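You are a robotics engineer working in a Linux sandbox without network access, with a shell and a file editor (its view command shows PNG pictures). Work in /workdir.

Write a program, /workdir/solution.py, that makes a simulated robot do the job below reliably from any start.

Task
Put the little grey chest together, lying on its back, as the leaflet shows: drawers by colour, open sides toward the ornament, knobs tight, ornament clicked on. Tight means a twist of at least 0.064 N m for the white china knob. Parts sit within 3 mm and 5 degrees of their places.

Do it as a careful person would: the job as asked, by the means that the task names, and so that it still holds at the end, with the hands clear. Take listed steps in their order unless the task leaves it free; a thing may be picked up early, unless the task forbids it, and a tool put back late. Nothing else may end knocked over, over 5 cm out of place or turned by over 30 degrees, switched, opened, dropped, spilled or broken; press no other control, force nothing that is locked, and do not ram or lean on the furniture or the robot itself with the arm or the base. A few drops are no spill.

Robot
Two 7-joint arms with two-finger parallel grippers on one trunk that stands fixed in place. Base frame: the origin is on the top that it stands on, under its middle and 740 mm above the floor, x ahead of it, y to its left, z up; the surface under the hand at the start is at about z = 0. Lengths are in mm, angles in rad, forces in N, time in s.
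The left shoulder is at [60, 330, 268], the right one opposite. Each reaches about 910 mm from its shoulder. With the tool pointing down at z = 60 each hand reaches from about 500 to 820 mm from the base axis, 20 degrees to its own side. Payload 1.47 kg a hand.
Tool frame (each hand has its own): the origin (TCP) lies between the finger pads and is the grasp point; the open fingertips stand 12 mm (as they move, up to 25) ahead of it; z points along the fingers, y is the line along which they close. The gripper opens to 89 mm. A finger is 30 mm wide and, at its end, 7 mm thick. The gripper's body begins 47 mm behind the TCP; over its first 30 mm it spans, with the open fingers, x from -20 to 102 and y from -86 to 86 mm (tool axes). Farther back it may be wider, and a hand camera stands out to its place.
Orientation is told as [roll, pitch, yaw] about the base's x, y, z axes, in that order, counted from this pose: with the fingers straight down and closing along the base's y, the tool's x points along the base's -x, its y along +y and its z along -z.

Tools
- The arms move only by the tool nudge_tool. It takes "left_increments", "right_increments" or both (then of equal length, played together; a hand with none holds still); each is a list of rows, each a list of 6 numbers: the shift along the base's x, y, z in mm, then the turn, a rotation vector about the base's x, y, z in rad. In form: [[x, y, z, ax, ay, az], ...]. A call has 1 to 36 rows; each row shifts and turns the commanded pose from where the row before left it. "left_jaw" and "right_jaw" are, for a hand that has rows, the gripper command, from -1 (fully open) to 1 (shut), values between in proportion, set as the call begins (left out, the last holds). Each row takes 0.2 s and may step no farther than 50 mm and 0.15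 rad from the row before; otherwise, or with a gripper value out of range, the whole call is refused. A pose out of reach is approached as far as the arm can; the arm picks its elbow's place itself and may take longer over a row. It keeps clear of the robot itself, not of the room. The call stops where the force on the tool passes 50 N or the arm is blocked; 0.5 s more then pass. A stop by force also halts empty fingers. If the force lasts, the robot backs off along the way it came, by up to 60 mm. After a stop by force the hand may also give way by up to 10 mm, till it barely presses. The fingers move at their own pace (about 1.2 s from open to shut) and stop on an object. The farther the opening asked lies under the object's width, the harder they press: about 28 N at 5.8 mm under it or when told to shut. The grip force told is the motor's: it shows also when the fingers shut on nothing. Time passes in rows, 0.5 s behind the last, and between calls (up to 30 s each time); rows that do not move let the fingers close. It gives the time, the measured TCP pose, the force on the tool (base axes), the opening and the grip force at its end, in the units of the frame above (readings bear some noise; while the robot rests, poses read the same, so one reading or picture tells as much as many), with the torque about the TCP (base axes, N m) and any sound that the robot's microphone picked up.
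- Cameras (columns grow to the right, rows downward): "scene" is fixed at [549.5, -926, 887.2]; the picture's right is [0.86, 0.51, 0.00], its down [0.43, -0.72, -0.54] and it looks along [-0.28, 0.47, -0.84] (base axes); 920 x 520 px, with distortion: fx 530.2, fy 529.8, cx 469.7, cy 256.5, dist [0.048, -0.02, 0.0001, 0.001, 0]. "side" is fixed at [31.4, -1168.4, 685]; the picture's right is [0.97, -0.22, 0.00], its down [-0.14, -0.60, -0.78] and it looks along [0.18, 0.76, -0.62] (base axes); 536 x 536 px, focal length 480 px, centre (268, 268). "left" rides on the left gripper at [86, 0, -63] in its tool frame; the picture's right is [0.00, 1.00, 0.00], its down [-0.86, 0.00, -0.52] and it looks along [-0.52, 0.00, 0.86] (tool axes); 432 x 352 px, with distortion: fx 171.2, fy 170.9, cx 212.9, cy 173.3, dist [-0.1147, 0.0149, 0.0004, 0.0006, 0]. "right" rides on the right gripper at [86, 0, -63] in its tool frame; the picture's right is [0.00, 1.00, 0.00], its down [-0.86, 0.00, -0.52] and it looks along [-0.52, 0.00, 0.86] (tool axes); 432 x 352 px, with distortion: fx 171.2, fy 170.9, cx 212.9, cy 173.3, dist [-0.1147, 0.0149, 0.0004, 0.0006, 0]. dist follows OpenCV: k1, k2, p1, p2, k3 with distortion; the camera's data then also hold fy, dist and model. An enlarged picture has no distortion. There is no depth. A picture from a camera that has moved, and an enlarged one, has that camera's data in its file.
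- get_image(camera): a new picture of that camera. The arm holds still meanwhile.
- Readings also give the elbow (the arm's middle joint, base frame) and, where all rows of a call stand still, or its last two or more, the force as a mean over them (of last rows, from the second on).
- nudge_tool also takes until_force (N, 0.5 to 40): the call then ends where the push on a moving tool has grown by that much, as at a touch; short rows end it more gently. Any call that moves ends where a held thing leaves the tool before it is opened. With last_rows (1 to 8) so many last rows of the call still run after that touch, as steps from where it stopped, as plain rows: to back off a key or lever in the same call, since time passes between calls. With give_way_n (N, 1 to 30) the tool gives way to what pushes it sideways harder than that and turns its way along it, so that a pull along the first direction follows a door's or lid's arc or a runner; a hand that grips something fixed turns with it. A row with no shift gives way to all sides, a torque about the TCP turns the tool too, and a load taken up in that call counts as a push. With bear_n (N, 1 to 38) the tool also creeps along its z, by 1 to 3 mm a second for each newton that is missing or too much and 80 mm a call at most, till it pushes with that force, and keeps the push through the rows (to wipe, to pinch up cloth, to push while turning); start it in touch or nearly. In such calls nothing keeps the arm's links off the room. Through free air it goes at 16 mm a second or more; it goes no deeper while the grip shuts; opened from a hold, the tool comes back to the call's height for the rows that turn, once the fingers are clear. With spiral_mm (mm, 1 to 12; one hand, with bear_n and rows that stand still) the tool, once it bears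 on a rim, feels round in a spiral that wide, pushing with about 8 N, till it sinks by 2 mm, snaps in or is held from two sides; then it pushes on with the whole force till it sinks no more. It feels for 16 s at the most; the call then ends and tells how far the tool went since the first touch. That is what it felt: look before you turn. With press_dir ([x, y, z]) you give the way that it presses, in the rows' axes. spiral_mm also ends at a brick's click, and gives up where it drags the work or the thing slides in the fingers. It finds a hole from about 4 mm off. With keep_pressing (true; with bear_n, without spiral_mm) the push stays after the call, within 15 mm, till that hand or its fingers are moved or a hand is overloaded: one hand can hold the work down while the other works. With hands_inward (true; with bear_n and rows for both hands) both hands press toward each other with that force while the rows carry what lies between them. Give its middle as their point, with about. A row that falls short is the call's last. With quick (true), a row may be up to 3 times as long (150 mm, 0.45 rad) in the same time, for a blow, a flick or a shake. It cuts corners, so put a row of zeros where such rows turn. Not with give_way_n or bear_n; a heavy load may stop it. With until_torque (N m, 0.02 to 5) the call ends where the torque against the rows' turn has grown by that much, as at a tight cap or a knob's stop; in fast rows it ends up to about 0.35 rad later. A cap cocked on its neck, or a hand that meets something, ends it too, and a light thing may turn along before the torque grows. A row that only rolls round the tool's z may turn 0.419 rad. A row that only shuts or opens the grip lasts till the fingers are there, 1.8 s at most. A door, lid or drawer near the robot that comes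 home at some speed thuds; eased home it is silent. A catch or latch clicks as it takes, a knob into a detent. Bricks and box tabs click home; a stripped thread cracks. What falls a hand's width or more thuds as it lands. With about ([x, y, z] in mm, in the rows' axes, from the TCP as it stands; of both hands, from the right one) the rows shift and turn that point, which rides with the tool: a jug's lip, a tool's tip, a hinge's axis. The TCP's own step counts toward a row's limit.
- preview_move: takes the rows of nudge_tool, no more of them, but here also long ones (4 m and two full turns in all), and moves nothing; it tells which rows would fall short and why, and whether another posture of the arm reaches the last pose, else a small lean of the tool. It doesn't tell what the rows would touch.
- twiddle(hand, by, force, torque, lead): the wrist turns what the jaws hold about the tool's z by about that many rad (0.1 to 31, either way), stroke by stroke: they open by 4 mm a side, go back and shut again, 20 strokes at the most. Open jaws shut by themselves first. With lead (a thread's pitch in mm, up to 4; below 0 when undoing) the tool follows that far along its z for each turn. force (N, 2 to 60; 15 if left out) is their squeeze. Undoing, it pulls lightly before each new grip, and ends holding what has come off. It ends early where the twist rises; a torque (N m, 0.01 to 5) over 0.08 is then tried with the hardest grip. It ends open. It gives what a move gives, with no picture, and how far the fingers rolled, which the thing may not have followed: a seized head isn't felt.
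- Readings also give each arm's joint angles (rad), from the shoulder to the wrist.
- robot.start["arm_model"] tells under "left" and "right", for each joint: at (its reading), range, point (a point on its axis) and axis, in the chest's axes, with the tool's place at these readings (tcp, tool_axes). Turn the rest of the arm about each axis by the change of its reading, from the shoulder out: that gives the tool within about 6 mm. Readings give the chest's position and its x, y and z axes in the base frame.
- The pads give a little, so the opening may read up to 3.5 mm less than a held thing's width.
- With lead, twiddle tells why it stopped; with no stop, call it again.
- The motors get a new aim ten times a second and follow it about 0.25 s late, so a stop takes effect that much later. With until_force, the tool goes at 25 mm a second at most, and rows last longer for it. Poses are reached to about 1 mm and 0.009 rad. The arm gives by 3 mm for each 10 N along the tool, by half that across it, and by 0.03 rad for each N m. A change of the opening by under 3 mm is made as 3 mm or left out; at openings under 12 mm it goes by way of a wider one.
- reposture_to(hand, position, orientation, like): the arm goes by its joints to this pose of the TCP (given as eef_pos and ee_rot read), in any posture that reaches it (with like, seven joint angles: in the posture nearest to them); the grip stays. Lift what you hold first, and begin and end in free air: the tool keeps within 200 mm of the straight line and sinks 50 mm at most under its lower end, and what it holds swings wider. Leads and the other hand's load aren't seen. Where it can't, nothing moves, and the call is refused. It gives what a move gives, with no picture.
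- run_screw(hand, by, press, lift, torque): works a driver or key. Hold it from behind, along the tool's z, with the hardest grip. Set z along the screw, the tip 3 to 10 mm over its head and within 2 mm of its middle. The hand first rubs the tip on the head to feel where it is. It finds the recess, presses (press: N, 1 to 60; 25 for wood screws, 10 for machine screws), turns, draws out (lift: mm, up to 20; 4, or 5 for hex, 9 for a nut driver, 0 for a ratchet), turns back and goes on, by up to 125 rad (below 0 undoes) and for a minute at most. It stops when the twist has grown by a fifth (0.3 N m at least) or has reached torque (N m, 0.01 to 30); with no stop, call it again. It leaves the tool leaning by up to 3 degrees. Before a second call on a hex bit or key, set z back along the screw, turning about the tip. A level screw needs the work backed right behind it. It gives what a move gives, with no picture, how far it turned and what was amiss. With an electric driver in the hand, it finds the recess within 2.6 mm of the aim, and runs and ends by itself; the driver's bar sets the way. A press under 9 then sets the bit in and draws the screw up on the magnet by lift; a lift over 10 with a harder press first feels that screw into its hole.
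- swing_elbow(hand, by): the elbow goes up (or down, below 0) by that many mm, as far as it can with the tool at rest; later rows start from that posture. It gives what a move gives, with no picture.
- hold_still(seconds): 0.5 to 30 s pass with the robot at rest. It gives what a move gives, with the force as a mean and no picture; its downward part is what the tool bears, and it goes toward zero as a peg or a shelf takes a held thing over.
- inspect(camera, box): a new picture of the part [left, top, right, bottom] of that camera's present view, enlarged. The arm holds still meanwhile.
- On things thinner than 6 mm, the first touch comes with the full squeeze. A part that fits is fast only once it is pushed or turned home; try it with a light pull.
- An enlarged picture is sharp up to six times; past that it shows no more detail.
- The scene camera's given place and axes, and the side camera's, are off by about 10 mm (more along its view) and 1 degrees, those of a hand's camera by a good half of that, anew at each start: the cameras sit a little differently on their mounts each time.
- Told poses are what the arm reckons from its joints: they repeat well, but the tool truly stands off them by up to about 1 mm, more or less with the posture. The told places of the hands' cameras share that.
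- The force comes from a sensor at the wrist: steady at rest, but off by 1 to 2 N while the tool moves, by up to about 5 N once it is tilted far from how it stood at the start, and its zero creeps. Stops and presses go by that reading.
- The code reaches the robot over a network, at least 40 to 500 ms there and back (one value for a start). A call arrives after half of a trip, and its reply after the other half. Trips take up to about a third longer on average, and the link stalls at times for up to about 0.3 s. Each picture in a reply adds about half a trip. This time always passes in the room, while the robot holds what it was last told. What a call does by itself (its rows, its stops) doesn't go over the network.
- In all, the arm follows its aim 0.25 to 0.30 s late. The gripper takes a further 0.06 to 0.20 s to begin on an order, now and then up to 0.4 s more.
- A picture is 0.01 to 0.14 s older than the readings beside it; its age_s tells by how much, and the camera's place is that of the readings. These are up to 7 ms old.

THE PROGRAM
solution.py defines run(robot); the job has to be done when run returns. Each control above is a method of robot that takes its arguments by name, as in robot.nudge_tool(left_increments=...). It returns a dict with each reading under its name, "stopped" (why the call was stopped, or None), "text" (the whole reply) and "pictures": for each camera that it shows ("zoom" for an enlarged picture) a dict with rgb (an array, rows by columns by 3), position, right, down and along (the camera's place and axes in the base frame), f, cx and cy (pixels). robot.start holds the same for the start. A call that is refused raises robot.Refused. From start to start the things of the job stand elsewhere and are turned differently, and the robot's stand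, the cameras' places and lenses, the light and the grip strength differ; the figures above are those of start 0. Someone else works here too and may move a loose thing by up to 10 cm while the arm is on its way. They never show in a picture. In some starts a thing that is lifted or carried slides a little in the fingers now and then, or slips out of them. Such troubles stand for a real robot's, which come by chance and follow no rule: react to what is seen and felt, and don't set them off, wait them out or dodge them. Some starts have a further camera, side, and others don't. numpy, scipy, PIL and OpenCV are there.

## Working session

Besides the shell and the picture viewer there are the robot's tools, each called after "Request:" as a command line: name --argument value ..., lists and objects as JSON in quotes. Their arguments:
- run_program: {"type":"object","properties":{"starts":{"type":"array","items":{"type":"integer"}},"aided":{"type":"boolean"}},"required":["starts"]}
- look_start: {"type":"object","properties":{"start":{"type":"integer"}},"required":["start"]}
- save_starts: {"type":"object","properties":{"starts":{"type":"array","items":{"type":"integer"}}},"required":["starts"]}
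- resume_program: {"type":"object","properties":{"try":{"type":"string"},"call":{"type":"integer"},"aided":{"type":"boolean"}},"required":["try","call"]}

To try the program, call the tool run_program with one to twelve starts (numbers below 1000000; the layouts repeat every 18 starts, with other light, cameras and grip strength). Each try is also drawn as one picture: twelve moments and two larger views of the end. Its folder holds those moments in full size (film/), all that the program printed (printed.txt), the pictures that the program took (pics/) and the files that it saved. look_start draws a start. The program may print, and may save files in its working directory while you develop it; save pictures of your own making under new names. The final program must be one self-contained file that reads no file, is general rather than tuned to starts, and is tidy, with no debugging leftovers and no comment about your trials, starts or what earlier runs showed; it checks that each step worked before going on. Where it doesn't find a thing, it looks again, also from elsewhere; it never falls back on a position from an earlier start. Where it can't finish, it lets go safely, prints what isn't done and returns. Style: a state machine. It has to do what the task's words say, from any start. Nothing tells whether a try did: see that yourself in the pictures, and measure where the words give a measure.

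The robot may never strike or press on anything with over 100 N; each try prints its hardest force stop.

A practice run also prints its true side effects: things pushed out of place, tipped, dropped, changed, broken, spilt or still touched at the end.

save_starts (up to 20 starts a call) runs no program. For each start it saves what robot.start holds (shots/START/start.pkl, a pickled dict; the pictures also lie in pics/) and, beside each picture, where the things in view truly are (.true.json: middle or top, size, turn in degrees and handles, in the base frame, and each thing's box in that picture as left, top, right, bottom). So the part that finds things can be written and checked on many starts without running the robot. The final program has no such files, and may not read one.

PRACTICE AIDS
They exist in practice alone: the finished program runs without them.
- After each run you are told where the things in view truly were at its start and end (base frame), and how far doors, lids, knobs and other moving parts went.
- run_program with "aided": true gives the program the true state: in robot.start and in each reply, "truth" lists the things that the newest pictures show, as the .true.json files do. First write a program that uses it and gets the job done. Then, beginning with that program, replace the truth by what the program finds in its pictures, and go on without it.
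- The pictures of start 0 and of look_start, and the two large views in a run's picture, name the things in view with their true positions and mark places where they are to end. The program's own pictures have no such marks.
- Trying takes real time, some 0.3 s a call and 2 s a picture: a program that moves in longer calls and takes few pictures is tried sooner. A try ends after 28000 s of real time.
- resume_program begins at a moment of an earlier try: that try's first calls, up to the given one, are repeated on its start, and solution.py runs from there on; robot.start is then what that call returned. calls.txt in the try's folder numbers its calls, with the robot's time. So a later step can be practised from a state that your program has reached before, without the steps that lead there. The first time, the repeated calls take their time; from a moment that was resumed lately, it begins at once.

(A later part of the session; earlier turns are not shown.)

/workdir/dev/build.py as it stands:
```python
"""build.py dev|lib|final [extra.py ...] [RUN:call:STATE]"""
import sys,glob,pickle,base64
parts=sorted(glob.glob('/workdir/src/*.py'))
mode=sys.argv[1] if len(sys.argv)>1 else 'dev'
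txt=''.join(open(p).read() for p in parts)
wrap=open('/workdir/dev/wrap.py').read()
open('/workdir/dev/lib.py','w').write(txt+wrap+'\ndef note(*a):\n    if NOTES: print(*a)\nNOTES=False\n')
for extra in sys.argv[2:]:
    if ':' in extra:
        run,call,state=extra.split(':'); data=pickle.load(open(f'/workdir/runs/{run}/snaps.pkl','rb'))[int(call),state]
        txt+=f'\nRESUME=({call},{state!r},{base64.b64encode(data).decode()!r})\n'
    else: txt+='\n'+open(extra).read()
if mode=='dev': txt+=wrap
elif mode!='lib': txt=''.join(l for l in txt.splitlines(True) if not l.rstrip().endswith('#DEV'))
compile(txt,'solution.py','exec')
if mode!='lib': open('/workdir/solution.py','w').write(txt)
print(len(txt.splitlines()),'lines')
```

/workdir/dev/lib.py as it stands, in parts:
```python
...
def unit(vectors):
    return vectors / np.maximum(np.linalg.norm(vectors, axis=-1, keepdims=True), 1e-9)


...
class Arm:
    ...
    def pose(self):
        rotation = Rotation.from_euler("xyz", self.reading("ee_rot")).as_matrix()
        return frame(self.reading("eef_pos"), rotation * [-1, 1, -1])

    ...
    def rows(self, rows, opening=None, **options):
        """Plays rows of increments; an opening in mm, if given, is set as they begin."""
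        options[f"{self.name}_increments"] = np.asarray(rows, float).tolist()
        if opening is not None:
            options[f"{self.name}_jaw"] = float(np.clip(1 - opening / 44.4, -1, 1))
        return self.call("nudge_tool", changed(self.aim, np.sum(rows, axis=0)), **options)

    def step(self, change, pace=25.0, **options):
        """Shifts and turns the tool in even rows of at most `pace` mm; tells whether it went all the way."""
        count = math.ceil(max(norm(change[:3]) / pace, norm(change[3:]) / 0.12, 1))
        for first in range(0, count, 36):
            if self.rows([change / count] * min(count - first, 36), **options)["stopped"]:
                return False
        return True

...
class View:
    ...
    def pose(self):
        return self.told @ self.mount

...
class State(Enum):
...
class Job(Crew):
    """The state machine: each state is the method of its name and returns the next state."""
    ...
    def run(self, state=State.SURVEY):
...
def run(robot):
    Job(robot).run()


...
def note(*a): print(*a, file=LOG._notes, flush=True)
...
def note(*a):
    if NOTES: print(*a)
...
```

```bash
cd /workdir && cat src/30_view.py src/32_find.py src/35_fit.py src/37_tumbled.py; cat dev/wrap.py
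```

```text
# ---------------------------------------------------------------- pictures

class View:
    """One picture of a hand camera; `mount` corrects the camera's told pose."""

    def __init__(self, picture, mount, robot_balls):
        axes = Rotation.from_matrix(np.array([picture["right"], picture["down"], picture["along"]]).T)
        self.told, self.mount = frame(picture["position"], axes.as_matrix()), mount
        self.focal = np.array([picture["f"], picture.get("fy", picture["f"])], float)
        self.centre = np.array([picture["cx"], picture["cy"]], float)
        self.lens = np.array(picture["dist"] if picture.get("dist") is not None else np.zeros(5), float)
        self.image = cv2.GaussianBlur(np.asarray(picture["rgb"], np.float32), (0, 0), 0.7)
        self.size = np.array(self.image.shape[1::-1])
        self.gradients = [cv2.Scharr(self.image, cv2.CV_32F, dx, 1 - dx, scale=1 / 32) for dx in (1, 0)]
        self.grain = max(1.0, 1.3 * float(np.median(np.linalg.norm(self.gradients[0], axis=2))))
        self.range = self.range_to(robot_balls)

    @property
    def pose(self):
        return self.told @ self.mount

    def pixels(self, points, pose=None):
        """Where points fall in the picture; those behind the camera fall far outside."""
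        local = put(inverse(self.pose if pose is None else pose), points)
        ideal = local[..., :2] / np.maximum(local[..., 2:], 1e-3)
        squared = np.minimum((ideal ** 2).sum(axis=-1, keepdims=True), 5)
        k1, k2, p1, p2, _ = self.lens
        a, b = np.clip(ideal[..., :1], -3, 3), np.clip(ideal[..., 1:], -3, 3)
        skew = np.concatenate([2 * p1 * a * b + p2 * (squared + 2 * a * a),
                               p1 * (squared + 2 * b * b) + 2 * p2 * a * b], axis=-1)
        bent = ideal * (1 + k1 * squared + k2 * squared ** 2) + skew
        return np.clip(bent * self.focal + self.centre, -9e3, 9e3)

    def rays(self, pixels):
        matrix = np.array([[self.focal[0], 0, self.centre[0]], [0, self.focal[1], self.centre[1]], [0, 0, 1]])
        ideal = cv2.undistortPoints(np.asarray(pixels, float).reshape(-1, 1, 2), matrix, self.lens)[:, 0]
        return unit(np.c_[ideal, np.ones(len(ideal))]) @ self.pose[:3, :3].T

    def range_to(self, balls):
        """For every fourth pixel, how far the view is free of the robot."""
        grid = np.stack(np.meshgrid(np.arange(0, self.size[0], 4), np.arange(0, self.size[1], 4)), axis=-1)
        rays, to_balls = self.rays(grid + 1.5), balls[:, :3] - self.pose[:3, 3]
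        ahead = rays @ to_balls.T
        hit = (ahead > balls[:, 3]) & ((to_balls ** 2).sum(axis=1) - ahead ** 2 < (balls[:, 3] + 1) ** 2)
        return np.where(hit, ahead - balls[:, 3] / 2, 1e4).min(axis=1).reshape(grid.shape[:2])

    def sees(self, points, border=2):
        pixels = self.pixels(points)
        inside = ((pixels >= border) & (pixels <= self.size - 1 - border)).all(axis=-1)
        column, row = np.moveaxis(np.clip(pixels, 0, self.size - 1).astype(int) // 4, -1, 0)
        return inside & (np.linalg.norm(points - self.pose[:3, 3], axis=-1) < self.range[row, column])

    def sample(self, pixels, image=None, method=cv2.INTER_LINEAR):
        return cv2.remap(self.image if image is None else image, np.asarray(pixels, np.float32), None, method,
                         borderMode=cv2.BORDER_REPLICATE)


# ---------------------------------------------------------------- finding things from above

TABLE = np.array([[-80.0, -1000.0], [640.0, 860.0]])


def ramp(values, low, high):
    return np.clip((values - low) / (high - low), 0, 1)


def table_tone(view):
    """The logarithm of the table's colour in a view."""
    pixels = np.stack(np.meshgrid(np.arange(4, view.size[0], 8), np.arange(4, view.size[1], 8)), axis=-1)
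    rays, eye = view.rays(pixels), view.pose[:3, 3]
    places = eye + rays * (eye[2] / np.maximum(-rays[:, 2:], 0.05))
    on_table = view.sees(places) & (places[:, 0] > TABLE[0, 0]) & (places[:, 0] < 480) & (rays[:, 2] < -0.5)
    tones = np.log(view.sample(pixels).reshape(-1, 3)[on_table if on_table.sum() > 50 else slice(None)] + 3)
    apart = tones[:, None] - tones[::5]
    alike = (np.ptp(apart, axis=2) < 0.06) & (abs(apart[..., 1]) < 0.2)
    plain = np.exp(-np.ptp(tones[::5], axis=1) / 0.4) * np.exp(2 * tones[::5, 1])
    return np.median(tones[alike[:, np.argmax(alike.sum(axis=0) * plain)]], axis=0)


def likeness(tones, colour):
    """How much each pixel, given against the table's colour, looks like the named colour."""
    red, blue, light = tones[..., 0] - tones[..., 1], tones[..., 2] - tones[..., 1], tones.mean(axis=-1)
    if colour == "table":
        return ramp(-np.hypot(red, blue + 0.02), -0.14, -0.08) * ramp(light, -0.75, -0.55) * ramp(-light, -0.3, -0.2)
    if colour == "grey":
        return np.exp(-((red + 0.03) ** 2 + (blue - 0.12) ** 2) / 0.025) * ramp(-light, 0.15, 0.35)
    if colour == "white":
        around = cv2.medianBlur(np.clip(light * 100 + 128, 0, 255).astype(np.uint8), 31) / 100 - 1.28
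        return ramp(light - np.maximum(around, -0.5), 0.03, 0.22) * ramp(-np.hypot(red - 0.02, blue - 0.02), -0.16, -0.08)
    wanted = complex(*COLOURS[colour])
    ratio = (red + 1j * blue) / wanted
    return np.exp(-(np.angle(ratio) / 0.3) ** 2) * ramp(abs(ratio), 0.4, 0.7)


def edge_field(image, faint):
    """Each pixel's edge as a vector of twice its angle, of length 1 where the edge is clear."""
    gx, gy = (cv2.Scharr(image, cv2.CV_32F, dx, 1 - dx, scale=1 / 32).reshape(*image.shape[:2], -1) for dx in (1, 0))
    total = (gx * gx + gy * gy).sum(axis=2) + faint ** 2
    return np.array([(gx * gx - gy * gy).sum(axis=2) / total, 2 * (gx * gy).sum(axis=2) / total])


class Plan:
    """The views laid over each other on a level plane, where whatever lies in that plane is sharp."""

    def __init__(self, views, height, region=TABLE, cell=2.0):
        self.cell, self.origin = cell, region[0]
        xs, ys = (np.arange(low, high, cell) for low, high in region.T)
        self.places = np.stack(np.meshgrid(xs, ys, [height]), axis=-1)[:, :, 0]
        self.layers = []
        for view in views:
            to_eye = view.pose[:3, 3] - self.places
            away = np.linalg.norm(to_eye, axis=2)
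            weight = view.sees(self.places) * (np.maximum(to_eye[..., 2], 0) / away) ** 2 * (300 / away) ** 2
            if weight.max() > 0.01:
                tones = np.log(view.sample(view.pixels(self.places)) + 3) - table_tone(view)
                self.layers.append((tones.astype(np.float32), weight.astype(np.float32)))
        self.weight = sum(weight for _, weight in self.layers) + np.full(self.places.shape[:2], 0.005, np.float32)
        self.edges = self.mean(lambda tones: edge_field(tones, 0.012 * cell)) + np.zeros((2, 1, 1), np.float32)

    def mean(self, measure):
        return sum(measure(tones) * weight for tones, weight in self.layers) / self.weight

    def stencil(self, shape, pose):
        """The shape's top, seen from above in this pose."""
        pieces = [put(pose, piece) for piece in shape.pieces()]
        half = int((max(np.linalg.norm(piece[:, :2], axis=1).max() for piece in pieces) + 14) / self.cell)
        fine = np.zeros((8 * half + 4, 8 * half + 4), np.uint8)
        for piece in pieces:
            if piece[:, 2].max() > self.places[0, 0, 2] - 9:
                corners = np.rint((piece[:, :2] / self.cell + half) * 4 + 1.5).astype(np.int32)
                cv2.fillConvexPoly(fine, cv2.convexHull(corners), 255)
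        return cv2.resize(fine, None, fx=0.25, fy=0.25, interpolation=cv2.INTER_AREA).astype(np.float32) / 255

    def match(self, shape, rest, colour, yaws, count):
        """The best places for a shape that lies as in `rest`, as (score, pose), the best first."""
        coloured = np.float32(self.mean(lambda tones: likeness(tones, colour)))
        best, best_yaw = np.full(coloured.shape, -1.0), np.zeros(coloured.shape)
        for yaw in yaws:
            top = self.stencil(shape, flat(0, 0, 0, yaw) @ rest)
            away = ndimage.distance_transform_edt(~ndimage.binary_fill_holes(ndimage.binary_closing(top > 0.3)))
            ring = np.float32((away * self.cell > 3) & (away * self.cell < 13))
            lines = edge_field(cv2.GaussianBlur(top, (0, 0), 0.8), 0.15)
            score = cv2.filter2D(coloured, -1, top / top.sum() - 0.7 * ring / ring.sum())
            outline_score = sum(cv2.filter2D(np.float32(seen), -1, wanted / np.hypot(*lines).sum())
                                for seen, wanted in zip(self.edges, lines))
            score = np.sqrt(np.maximum(score, 0) * np.maximum(outline_score, 0))
            best_yaw[score > best], best = yaw, np.maximum(score, best)
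        peaks = np.argwhere((best == ndimage.maximum_filter(best, int(30 / self.cell))) & (best > 0.1))
        peaks = sorted(map(tuple, peaks), key=lambda at: -best[at])[:count]
        return [(best[at], flat(*self.places[at][:2], 0, best_yaw[at]) @ rest) for at in peaks]


# ---------------------------------------------------------------- fitting a shape to its edges

STANDING = np.array([7, 7, 1.5, 0.004, 0.004, 0.14])    # how far off a standing thing's guessed pose may be
MOUNT_SLACK = np.array([6, 6, 12, 0.015, 0.015, 0.015])
POSE_SLACK = np.array([0.3, 0.3, 0.3, 0.001, 0.001, 0.001])


def hidden(points, eye, shape):
    """Which points, given in a shape's frame, the shape hides from the eye."""
    if not len(shape.lines):
        steps = points[:, None] + np.arange(2.0, 30)[:, None] * unit(eye - points)[:, None]
        head = shape.rounds[0][::72]
        reach = np.interp(steps[..., 2], head[:, 2], head[:, 0] - 0.3, left=-1, right=-1)
        return (np.hypot(steps[..., 0], steps[..., 1]) < reach).any(axis=1)
    ray = np.where(abs(eye - points) < 1e-9, 1e-9, eye - points)
    covered = np.zeros(len(points), bool)
    for low, high in shape.boxes:
        one, other = (low + 0.2 - points) / ray, (high - 0.2 - points) / ray
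        enters, leaves = np.minimum(one, other).max(axis=1), np.maximum(one, other).min(axis=1)
        covered |= (leaves > np.maximum(enters, 0)) & (enters < 1)
    return covered


def spread_along(path, pixels, least):
    """Points along a path, five pixels apart in the picture."""
    run = np.r_[0, np.cumsum(np.linalg.norm(np.diff(pixels, axis=0), axis=1))]
    count = int(np.clip(run[-1] / 5, least, 250)) if run[-1] > 4 else 0
    marks = (np.arange(count) + 0.5) * run[-1] / max(count, 1)
    return np.stack([np.interp(marks, run, values) for values in path.T], axis=1)


def outline(view, camera, shape, pose, others):
    """Points on a shape's visible edges, in its frame, and the edges' directions there."""
    eye = put(inverse(pose), camera[:3, 3])
    points, tangents = [], []
    paths = np.linspace(shape.lines[:, 0], shape.lines[:, 1], 9, axis=1)
    for path, pixels in zip(paths, view.pixels(put(pose, paths), camera)):
        points.append(spread_along(path, pixels, 3))
        tangents.append(np.tile(unit(path[-1] - path[0]), (len(points[-1]), 1)))
    for body in shape.rounds:
        pixels = view.pixels(put(pose, body), camera).astype(np.float32)
        loop = cv2.convexHull(pixels, returnPoints=False).ravel()
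        loop = np.r_[loop, loop[0]]
        points.append(spread_along(body[loop], pixels[loop], 10))
        tangents.append(unit(np.roll(points[-1], -1, axis=0) - np.roll(points[-1], 1, axis=0)))
    points, tangents = np.vstack(points), np.vstack(tangents)
    places = put(pose, points)
    seen = view.sees(places, 5) & ~hidden(points, eye, shape)
    for other, other_pose in others:
        back = inverse(other_pose)
        seen &= ~hidden(put(back, places), put(back, camera[:3, 3]), other)
    return points[seen], tangents[seen]


class Edges:
    """A shape's edges as one view should show them, and how they move with each small change."""

    def __init__(self, view, camera, shape, pose, others, hinge):
        self.view = view
        points, tangents = outline(view, camera, shape, pose, others)
        places = put(pose, points)
        self.pixels = view.pixels(places, camera)
        slopes = np.stack([view.pixels(places + 0.01 * axis, camera) - self.pixels for axis in np.eye(3)], axis=2) * 100
        self.along = unit(np.einsum("nij,nj->ni", slopes, tangents @ pose[:3, :3].T))
        self.across = self.along[:, ::-1] * [-1, 1]
        pull = np.einsum("ni,nij->nj", self.across, slopes)
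        self.scale = np.linalg.norm(pull, axis=1)
        self.by_pose, self.by_camera = self.slope(places, pull, hinge), -self.slope(places, pull, camera)

    def slope(self, places, pull, axes):
        """Pixels for each mm along and rad about these axes; a slope too faint to be trusted is left out."""
        local = pull @ axes[:3, :3]
        local[abs(local) < 0.12 * self.scale[:, None]] = 0
        return np.hstack([local, np.cross(put(inverse(axes), places), local)])

    def strength(self, offsets):
        """The picture's contrast across each edge, at these offsets in pixels from it."""
        line = self.pixels[:, None] + self.across[:, None] * offsets[..., None]
        change = 0
        for aside in (-1.5, 0, 1.5):
            at = line + aside * self.along[:, None]
            for axis, gradient in enumerate(self.view.gradients):
                change = change + self.view.sample(at, gradient, cv2.INTER_CUBIC) * self.across[:, axis, None, None]
        return np.linalg.norm(change, axis=2) / (3 * self.view.grain)

    def nearest(self, reach):
        """The offset of the likeliest true edge within so many mm, and how clear that edge is."""
        span = np.maximum(reach * self.scale, 2.0)[:, None]
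        steps = np.linspace(-1, 1, 25)
        contrast = self.strength(span * steps)
        peaks = (contrast[:, 1:-1] > contrast[:, :-2]) & (contrast[:, 1:-1] >= contrast[:, 2:])
        merit = np.sqrt(contrast[:, 1:-1]) * peaks * np.exp(-1.5 * steps[1:-1] ** 2)
        best, each = merit.argmax(axis=1) + 1, np.arange(len(contrast))
        before, at, after = (contrast[each, best + k] for k in (-1, 0, 1))
        fraction = np.clip(0.5 * (before - after) / np.minimum(before - 2 * at + after, -1e-9), -1, 1)
        return span[:, 0] * (steps[best] + fraction / 12), np.clip(at / 2 - 0.5, 0, 1) * (merit.max(axis=1) > 0)


def twist(change):
    return frame(change[:3], turn(change[3:]))


def best_shift(all_edges, slack, levers):
    """Tries a grid of shifts and turns in the three loosest directions and returns the best one."""
    extent = slack * np.r_[1, 1, 1, levers]
    loose = [i for i in np.argsort(-extent)[:3] if extent[i] > 2]
    grid = np.zeros((15 ** len(loose), 6))
    grid[:, loose] = np.array(list(itertools.product(np.linspace(-1.4, 1.4, 15), repeat=len(loose)))) * slack[loose]
    reach, merit = 2.5 * extent.max(), np.zeros(len(grid))
    for edges in all_edges:
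        contrast = edges.strength(edges.scale[:, None] * np.linspace(-reach, reach, 121))
        peaks = (contrast >= ndimage.maximum_filter1d(contrast, 3, axis=1)) * np.clip(contrast / 4 - 0.25, 0, 1)
        peaks = np.minimum(ndimage.gaussian_filter1d(peaks, 3.5, axis=1) * 8.8, 1)
        some = np.arange(len(peaks))[::len(peaks) // 400 + 1]
        moved = grid @ (edges.by_pose[some] / edges.scale[some, None]).T
        merit += peaks[some, np.clip(np.rint(moved / reach * 60 + 60), 0, 120).astype(int)].sum(axis=1)
    return grid[np.argmax(merit * (1 - 0.01 * ((grid / slack) ** 2).sum(axis=1)))]


@dataclass
class Fit:
    pose: np.ndarray
    support: float = 0.0       # the share of the visible edges, upright and level alike, that the pictures bear out
    count: int = 0             # how many edge points were visible
    mount: np.ndarray = None

    @property
    def evidence(self):
        return (self.support - 0.45) * self.count


def fit(views, shape, guess, slack=STANDING, others=(), hinge=None, calibrate=False):
    """Moves a shape from a guess till its edges lie on those in the views.

    `slack` tells how far it may shift along and turn about the axes of `hinge`.
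    With `calibrate`, the mount of the views' camera is fitted too.
    """
    hinge = frame(put(guess, shape.middle)) if hinge is None else hinge
    held = inverse(hinge) @ guess
    spread = np.concatenate([slack] + ([MOUNT_SLACK] + [POSE_SLACK] * len(views) if calibrate else []))
    state = np.zeros(len(spread))
    levers = np.linalg.norm(np.cross(put(held, shape.corners)[:, None] - put(held, shape.middle), np.eye(3)), axis=2).max(axis=0)

    def edges_now():
        moved, found = hinge @ twist(state[:6]), []
        for i, view in enumerate(views):
            camera = view.pose @ twist(state[6:12] + state[12 + 6 * i:18 + 6 * i]) if calibrate else view.pose
            edges = Edges(view, camera, shape, moved @ held, others, moved)
            edges.index = i
            found += [edges] if len(edges.pixels) >= 6 else []
        return found

    state[:6] = best_shift(edges_now(), slack, levers) if not calibrate else 0
    result = Fit(guess)
    for reach in (12, 12, 4, 3, 2, 1.5, 1, 1) if calibrate else (2.5, 1.5, 1, 0.8):
        slopes, offsets, clear, noise, all_edges = [], [], [], [], edges_now()
        for edges in all_edges:
            slope = np.zeros((len(edges.pixels), len(state)))
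            slope[:, :6] = edges.by_pose
            if calibrate:
                slope[:, 6:12] = slope[:, 12 + 6 * edges.index:18 + 6 * edges.index] = edges.by_camera
            slopes.append(slope)
            if reach > 10:
                offsets.append(edges.by_pose @ best_shift([edges], STANDING * [1.3, 1.3, 1, 1, 1, 0.4], levers))
                clear.append(np.ones(len(slope)))
            else:
                for found, value in zip((offsets, clear), edges.nearest(reach)):
                    found.append(value)
            noise.append(np.hypot(0.35, 0.12 * edges.scale))
        if not slopes:
            return Fit(guess)
        slope, offset, clear, noise = np.vstack(slopes), *map(np.concatenate, (offsets, clear, noise))
        borne = np.minimum(2 * clear, 1) * (abs(offset) < 2.5 * noise)
        upright = np.concatenate([abs(edges.across[:, 0]) > 0.7 for edges in all_edges])
        support = np.average(borne, weights=np.where(upright, (~upright).sum(), upright.sum()) + 3)
        step = np.zeros(len(state))
        for _ in range(6):
            weight = 0.2 * clear / noise ** 2 / (1 + ((offset - slope @ step) / (noise * (1 + reach))) ** 2) ** 2
            normal = slope.T @ (slope * weight[:, None]) + np.diag(spread ** -2.0)
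            step = np.linalg.solve(normal, slope.T @ (weight * offset) - state / spread ** 2)
        state += step
        result = Fit(hinge @ twist(state[:6]) @ held, support, len(borne))
    result.mount = views[0].mount @ twist(state[6:12]) if calibrate else None
    return result


# ---------------------------------------------------------------- a thing that may lie anyhow

SQUARE = np.vstack([np.linspace(a, b, 6, endpoint=False) for a, b in chain((1, 1), (-1, 1), (-1, -1), (1, -1), (1, 1))])
FACES = np.array([np.roll(np.c_[np.ones(len(SQUARE)), SQUARE], axis, axis=1) for axis in range(3)])


class Silhouette:
    """Where a view shows a colour, leaving out what the robot or other things may hide."""

    def __init__(self, view, colour, place, others):
        gain = likeness(np.log(view.image + 3) - table_tone(view), colour) - 0.5
        gain *= np.kron(view.range > norm(place - view.pose[:3, 3]), np.ones((4, 4)))[:view.size[1], :view.size[0]]
        for shape, pose in others:
            points = put(pose, shape.balls()[:, :3])
            if norm(points.mean(axis=0) - place) < 260 and view.sees(points).any():
                hull, covered = cv2.convexHull(np.rint(view.pixels(points)).astype(np.int32)), np.zeros(gain.shape)
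                covered = cv2.polylines(cv2.fillConvexPoly(covered, hull, 1), [hull], True, 1, 2) > 0
                alike = colour == "wood" and shape in (LONG_DIVIDER, SHORT_DIVIDER)
                gain[covered] = 0 if alike else np.maximum(gain[covered], -0.15)
        gain[[0, -1]] = 0
        self.view, self.sums = view, np.float32(np.cumsum(gain, axis=1) - gain / 2)

    def overlap(self, half, places, rotations):
        """For boxes in many poses, how many more pixels they cover with the colour than without it.

        By Green's theorem the sum over a face is that of the rows' running sums along its rim.
        """
        eye = np.einsum("nji,nj->ni", rotations, self.view.pose[:3, 3] - places)
        side = np.sign(eye) * (abs(eye) > half)
        rims = (FACES * half * side[..., None, None]).reshape(len(places), -1, 3) @ rotations.transpose(0, 2, 1)
        pixels = self.view.pixels(rims + places[:, None]).reshape(-1, len(SQUARE), 2)
        onward = np.roll(pixels, 1, axis=1)
        sums = self.view.sample((pixels + onward) / 2, self.sums) * (onward - pixels)[..., 1]
        return (sums.sum(axis=1).reshape(-1, 3) * side).sum(axis=1)


def likely_poses(views, shape, colour, place, others):
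    """The poses near a place in which a shape's box best covers the colour in these views, the best first."""
    silhouettes = [Silhouette(view, colour, place, others) for view in views]
    half, chance, count, trials = shape.half, np.random.default_rng(0), 60, 30
    places, rotations = place + chance.normal(0, 8, (count, 3)), Rotation.random(count, 0).as_matrix()
    for scale in np.geomspace(1, 0.03, 40):
        steps = chance.normal(0, scale, (count, trials, 6)) * (chance.random((count, trials, 6)) < 0.5)
        steps[:, 0] = 0
        steps = steps.reshape(-1, 6)
        rotations = np.repeat(rotations, trials, axis=0)
        places = np.repeat(places, trials, axis=0) + np.einsum("nij,nj->ni", rotations, 16 * steps[:, :3])
        rotations = rotations @ Rotation.from_rotvec(25 * steps[:, 3:] / shape.levers).as_matrix()
        lying = abs(rotations[:, 2]) @ half
        places = np.c_[np.clip(places[:, :2], place[:2] - 45, place[:2] + 45), np.clip(places[:, 2], lying - 2, lying + 28)]
        scores = sum(silhouette.overlap(half, places, rotations) for silhouette in silhouettes)
        best = scores.reshape(count, trials).argmax(axis=1) + np.arange(count) * trials
        places, rotations, scores = places[best], rotations[best], scores[best]
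    return [(scores[i], frame(places[i], rotations[i]) @ frame(-shape.middle)) for i in np.argsort(-scores)]


def inside(points, things, margin):
    """Whether any of the points lies in the box round one of the things."""
    return any((abs(put(inverse(pose), points) - shape.middle) < shape.half + margin).all(axis=-1).any()
               for shape, pose in things)


def fit_anyhow(wide, close, shape, colour, guess, others):
    """Fits a shape that lies near a guess in any pose: first to its colour in wide views, then to its edges."""
    found, distinct = likely_poses(wide, shape, colour, put(guess, shape.middle), others), [guess]
    for score, pose in found:
        corners = put(pose, shape.corners)[:, None]
        if score > 0.85 * found[0][0] and all(
                np.linalg.norm(corners - put(other, shape.corners), axis=2).min(axis=1).max() > 5 for other in distinct):
            distinct.append(pose)

    def varied(pose, changes):
        return [pose @ frame(shape.middle) @ twist(change) @ frame(-shape.middle) for change in changes]

    def refit(views, poses, slack):
        fits = [fit(views, shape, pose, slack * step, others, pose @ frame(shape.middle)) for pose in poses]
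        fits = sorted(fits, key=lambda one: (inside(put(one.pose, shape.middle), solid, 2), -one.evidence))
        note("   anyhow", len(distinct), [(round(one.support, 2), round(one.evidence), one.pose[2, :3].round(1).tolist()) for one in fits[:4]])  #DEV
        return fits

    solid, step = [thing for thing in others if thing[0] in (LONG_DIVIDER, SHORT_DIVIDER)], np.r_[1, 1, 1, 1 / shape.levers]
    flips, jolts = math.pi * np.eye(6)[[3, 4, 5]], np.random.default_rng(0).normal(0, 3, (8, 6)) * step
    fits = refit(wide, [flipped for pose in distinct[:7] for flipped in [pose] + varied(pose, flips)], 3)
    fits = refit(wide, [one.pose for one in fits[:6]] + varied(fits[0].pose, jolts), 3)
    fits = refit(wide + close, [one.pose for one in fits[:3]] + varied(fits[0].pose, flips), 2.1)
    return refit(wide + close, [fits[0].pose], 1)[0]


# ---- dev only: call log ----
import json as _json, time as _time, traceback as _tb, pickle as _pk, io as _io, base64 as _b64, zlib as _zl
np.set_printoptions(suppress=True, linewidth=250, precision=3, legacy='1.25') if np.__version__ >= '2' else np.set_printoptions(suppress=True, linewidth=250, precision=3)
class _Logged:
    def __init__(s, robot):
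        s._r = robot; s.start = robot.start; s.Refused = robot.Refused; s._f = open('log.jsonl', 'w'); s._n = 0; s._ok = 0; s.clock = robot.start['clock']
        s._t0 = _time.time(); s.truth = robot.start.get('truth'); s._put('start', {}, robot.start, 0); s._notes = open('notes.txt', 'w'); s._snaps = {}
    def _put(s, name, kw, r, dt):
        d = {k: v for k, v in r.items() if k not in ('pictures',)}
        d['pictures'] = {c: {k: v for k, v in p.items() if k != 'rgb'} for c, p in (r.get('pictures') or {}).items()}
        if r.get('truth'): s.truth = r['truth']
        s.clock = r.get('clock', s.clock)
        s._f.write(_json.dumps(dict(n=s._n, name=name, kw=kw, reply=d, dt=round(dt, 2), t=round(_time.time() - s._t0, 1)), default=lambda o: o.tolist() if hasattr(o, 'tolist') else str(o)) + '\n'); s._f.flush()
    def __getattr__(s, name):
        def call(**kw):
            t = _time.time(); s._n += 1
            try: r = getattr(s._r, name)(**kw)
            except s.Refused as e:
                s._put(name, kw, {'refused': str(e)}, _time.time() - t); raise
            s._ok += 1; s._put(name, kw, r, _time.time() - t); return r
        return call
def note(*a): print(*a, file=LOG._notes, flush=True)
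def _consts(): return {k: v for k, v in globals().items() if isinstance(v, (Kind, Shape))}
def _freeze(job):
    names = {id(v): k for k, v in _consts().items()}
    class P(_pk.Pickler):
        def persistent_id(s, o):
            if id(o) in names: return names[id(o)]
            if o is job.robot: return 'robot'
            if isinstance(o, (View, BaseException)) or (isinstance(o, dict) and 'rgb' in o): return 'none'
            if isinstance(o, type) and globals().get(o.__name__) is o: return 'class ' + o.__name__
    f = _io.BytesIO(); P(f).dump(job.__dict__); return _zl.compress(f.getvalue())
def _thaw(data, robot):
    class U(_pk.Unpickler):
        def persistent_load(s, k): return robot if k == 'robot' else None if k == 'none' else globals()[k.split()[-1]]
    return U(_io.BytesIO(_zl.decompress(data))).load()
def snapshot(job, state):
    note(f"[{LOG.clock:.0f}s n{LOG._n} c{LOG._ok} r{_time.time() - LOG._t0:.0f}] {state.name}", job.part.name if job.part else "")
    LOG._snaps[LOG._ok, state.name] = _freeze(job)
    _pk.dump(LOG._snaps, open('snaps.pkl', 'wb'))
_run = globals().get('_run', run)
def run(robot):
    global LOG
    LOG = _Logged(robot)
    try:
        if 'RESUME' in globals():
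            LOG._ok = RESUME[0]; job = Job(LOG); job.__dict__.update(_thaw(_b64.b64decode(RESUME[2]), LOG))
            for arm in job.arms: arm.reply = robot.start if 'left_eef_pos' in robot.start else arm.reply
            globals().get('probe', lambda job, state: job.run(state))(job, State[RESUME[1]])
        else: _run(LOG)
    except Exception: print(_tb.format_exc()); note(_tb.format_exc())
    print('real time', round(_time.time() - LOG._t0), 'calls', LOG._n)
```

```bash
cd /workdir && cat > dev/p_stress.py <<'EOF'
import random
WHICH = range(0, 9)
class StressJob(Job):
    """Drops each part once (or twice) on purpose."""
    def next(self):
        state = Job.next(self)
        if self.part is not None:
            i = self.bench.parts.index(self.part)
            if i > max(WHICH): self.part = None; return State.FINISH
            self.to_drop = (random.random() < (1 if i < 3 else 0.67)) if i in WHICH else 0
        return state
    def rise(self, arm):
        if arm.load and getattr(self, 'to_drop', 0):
            self.to_drop -= 1
            i = self.bench.parts.index(self.part)
            h = random.uniform(50, 170) if i >= 3 else random.uniform(80, 170)
            n = int(h // 14)
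            arm.rows([[0, 0, 14, 0, 0, 0]] * n)
            if i < 3:
                out = unit((arm.pose[:3, 3] - arm.base) * [1, 1, 0])
                side = np.r_[np.random.normal(0, 22, 2), 0] + out * random.uniform(0, 30)
                arm.step(np.r_[side, 0, 0, 0], 14)
            side = (np.random.normal(0, 4, 2) if h > 110 else np.zeros(2))
            part, arm.load = arm.load, None
            arm.rows([[*side, 14, 0, 0, 0]] * 3, arm.width + 8)
            note('   DROP', self.part.name, round(h))
            arm.load = part
            arm.rows([[0] * 6] * 8, 0)
        Job.rise(self, arm)
def _run(robot):
    job = StressJob(robot); seed = int(abs(job.arms[0].pose[0, 3] * 1000 + job.arms[1].pose[1, 3] * 77)) % 100000; random.seed(seed); np.random.seed(seed)
    job.run()
EOF
python dev/build.py dev dev/p_stress.py && cat dev/st.py && ls runs | tail -20
```

```text
2109 lines
import sys,re,glob,collections
for f in sorted(glob.glob(f'/workdir/runs/{sys.argv[1]}*/notes.txt')):
    part='';tries=collections.Counter(); out=[]
    for l in open(f):
        m=re.match(r'\[(\d+)s.*\] (\w+) (.*)',l)
        if m:
            part=m[3]; st=m[2]
            if st=='INSERT': tries[part]+=1
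        elif len(sys.argv)>2 and re.search(sys.argv[2],l) and (len(sys.argv)<4 or re.search(sys.argv[3],part)): out.append('   '+part.replace("drawer's ",'')[:14].ljust(14)+re.sub(r'\s+',' ',l)[:170].replace('0.','.'))
    print(f.split('/')[-2],' '.join(str(v) for v in tries.values())); print('\n'.join(out)) if out else 0
020_start39
020_start40
020_start48
021_start39
022_start41
022_start43
022_start44
022_start45
022_start47
022_start49
022_start50
022_start51
023_start0
023_start12
023_start13
023_start16
023_start3
023_start5
023_start7
023_start9
```

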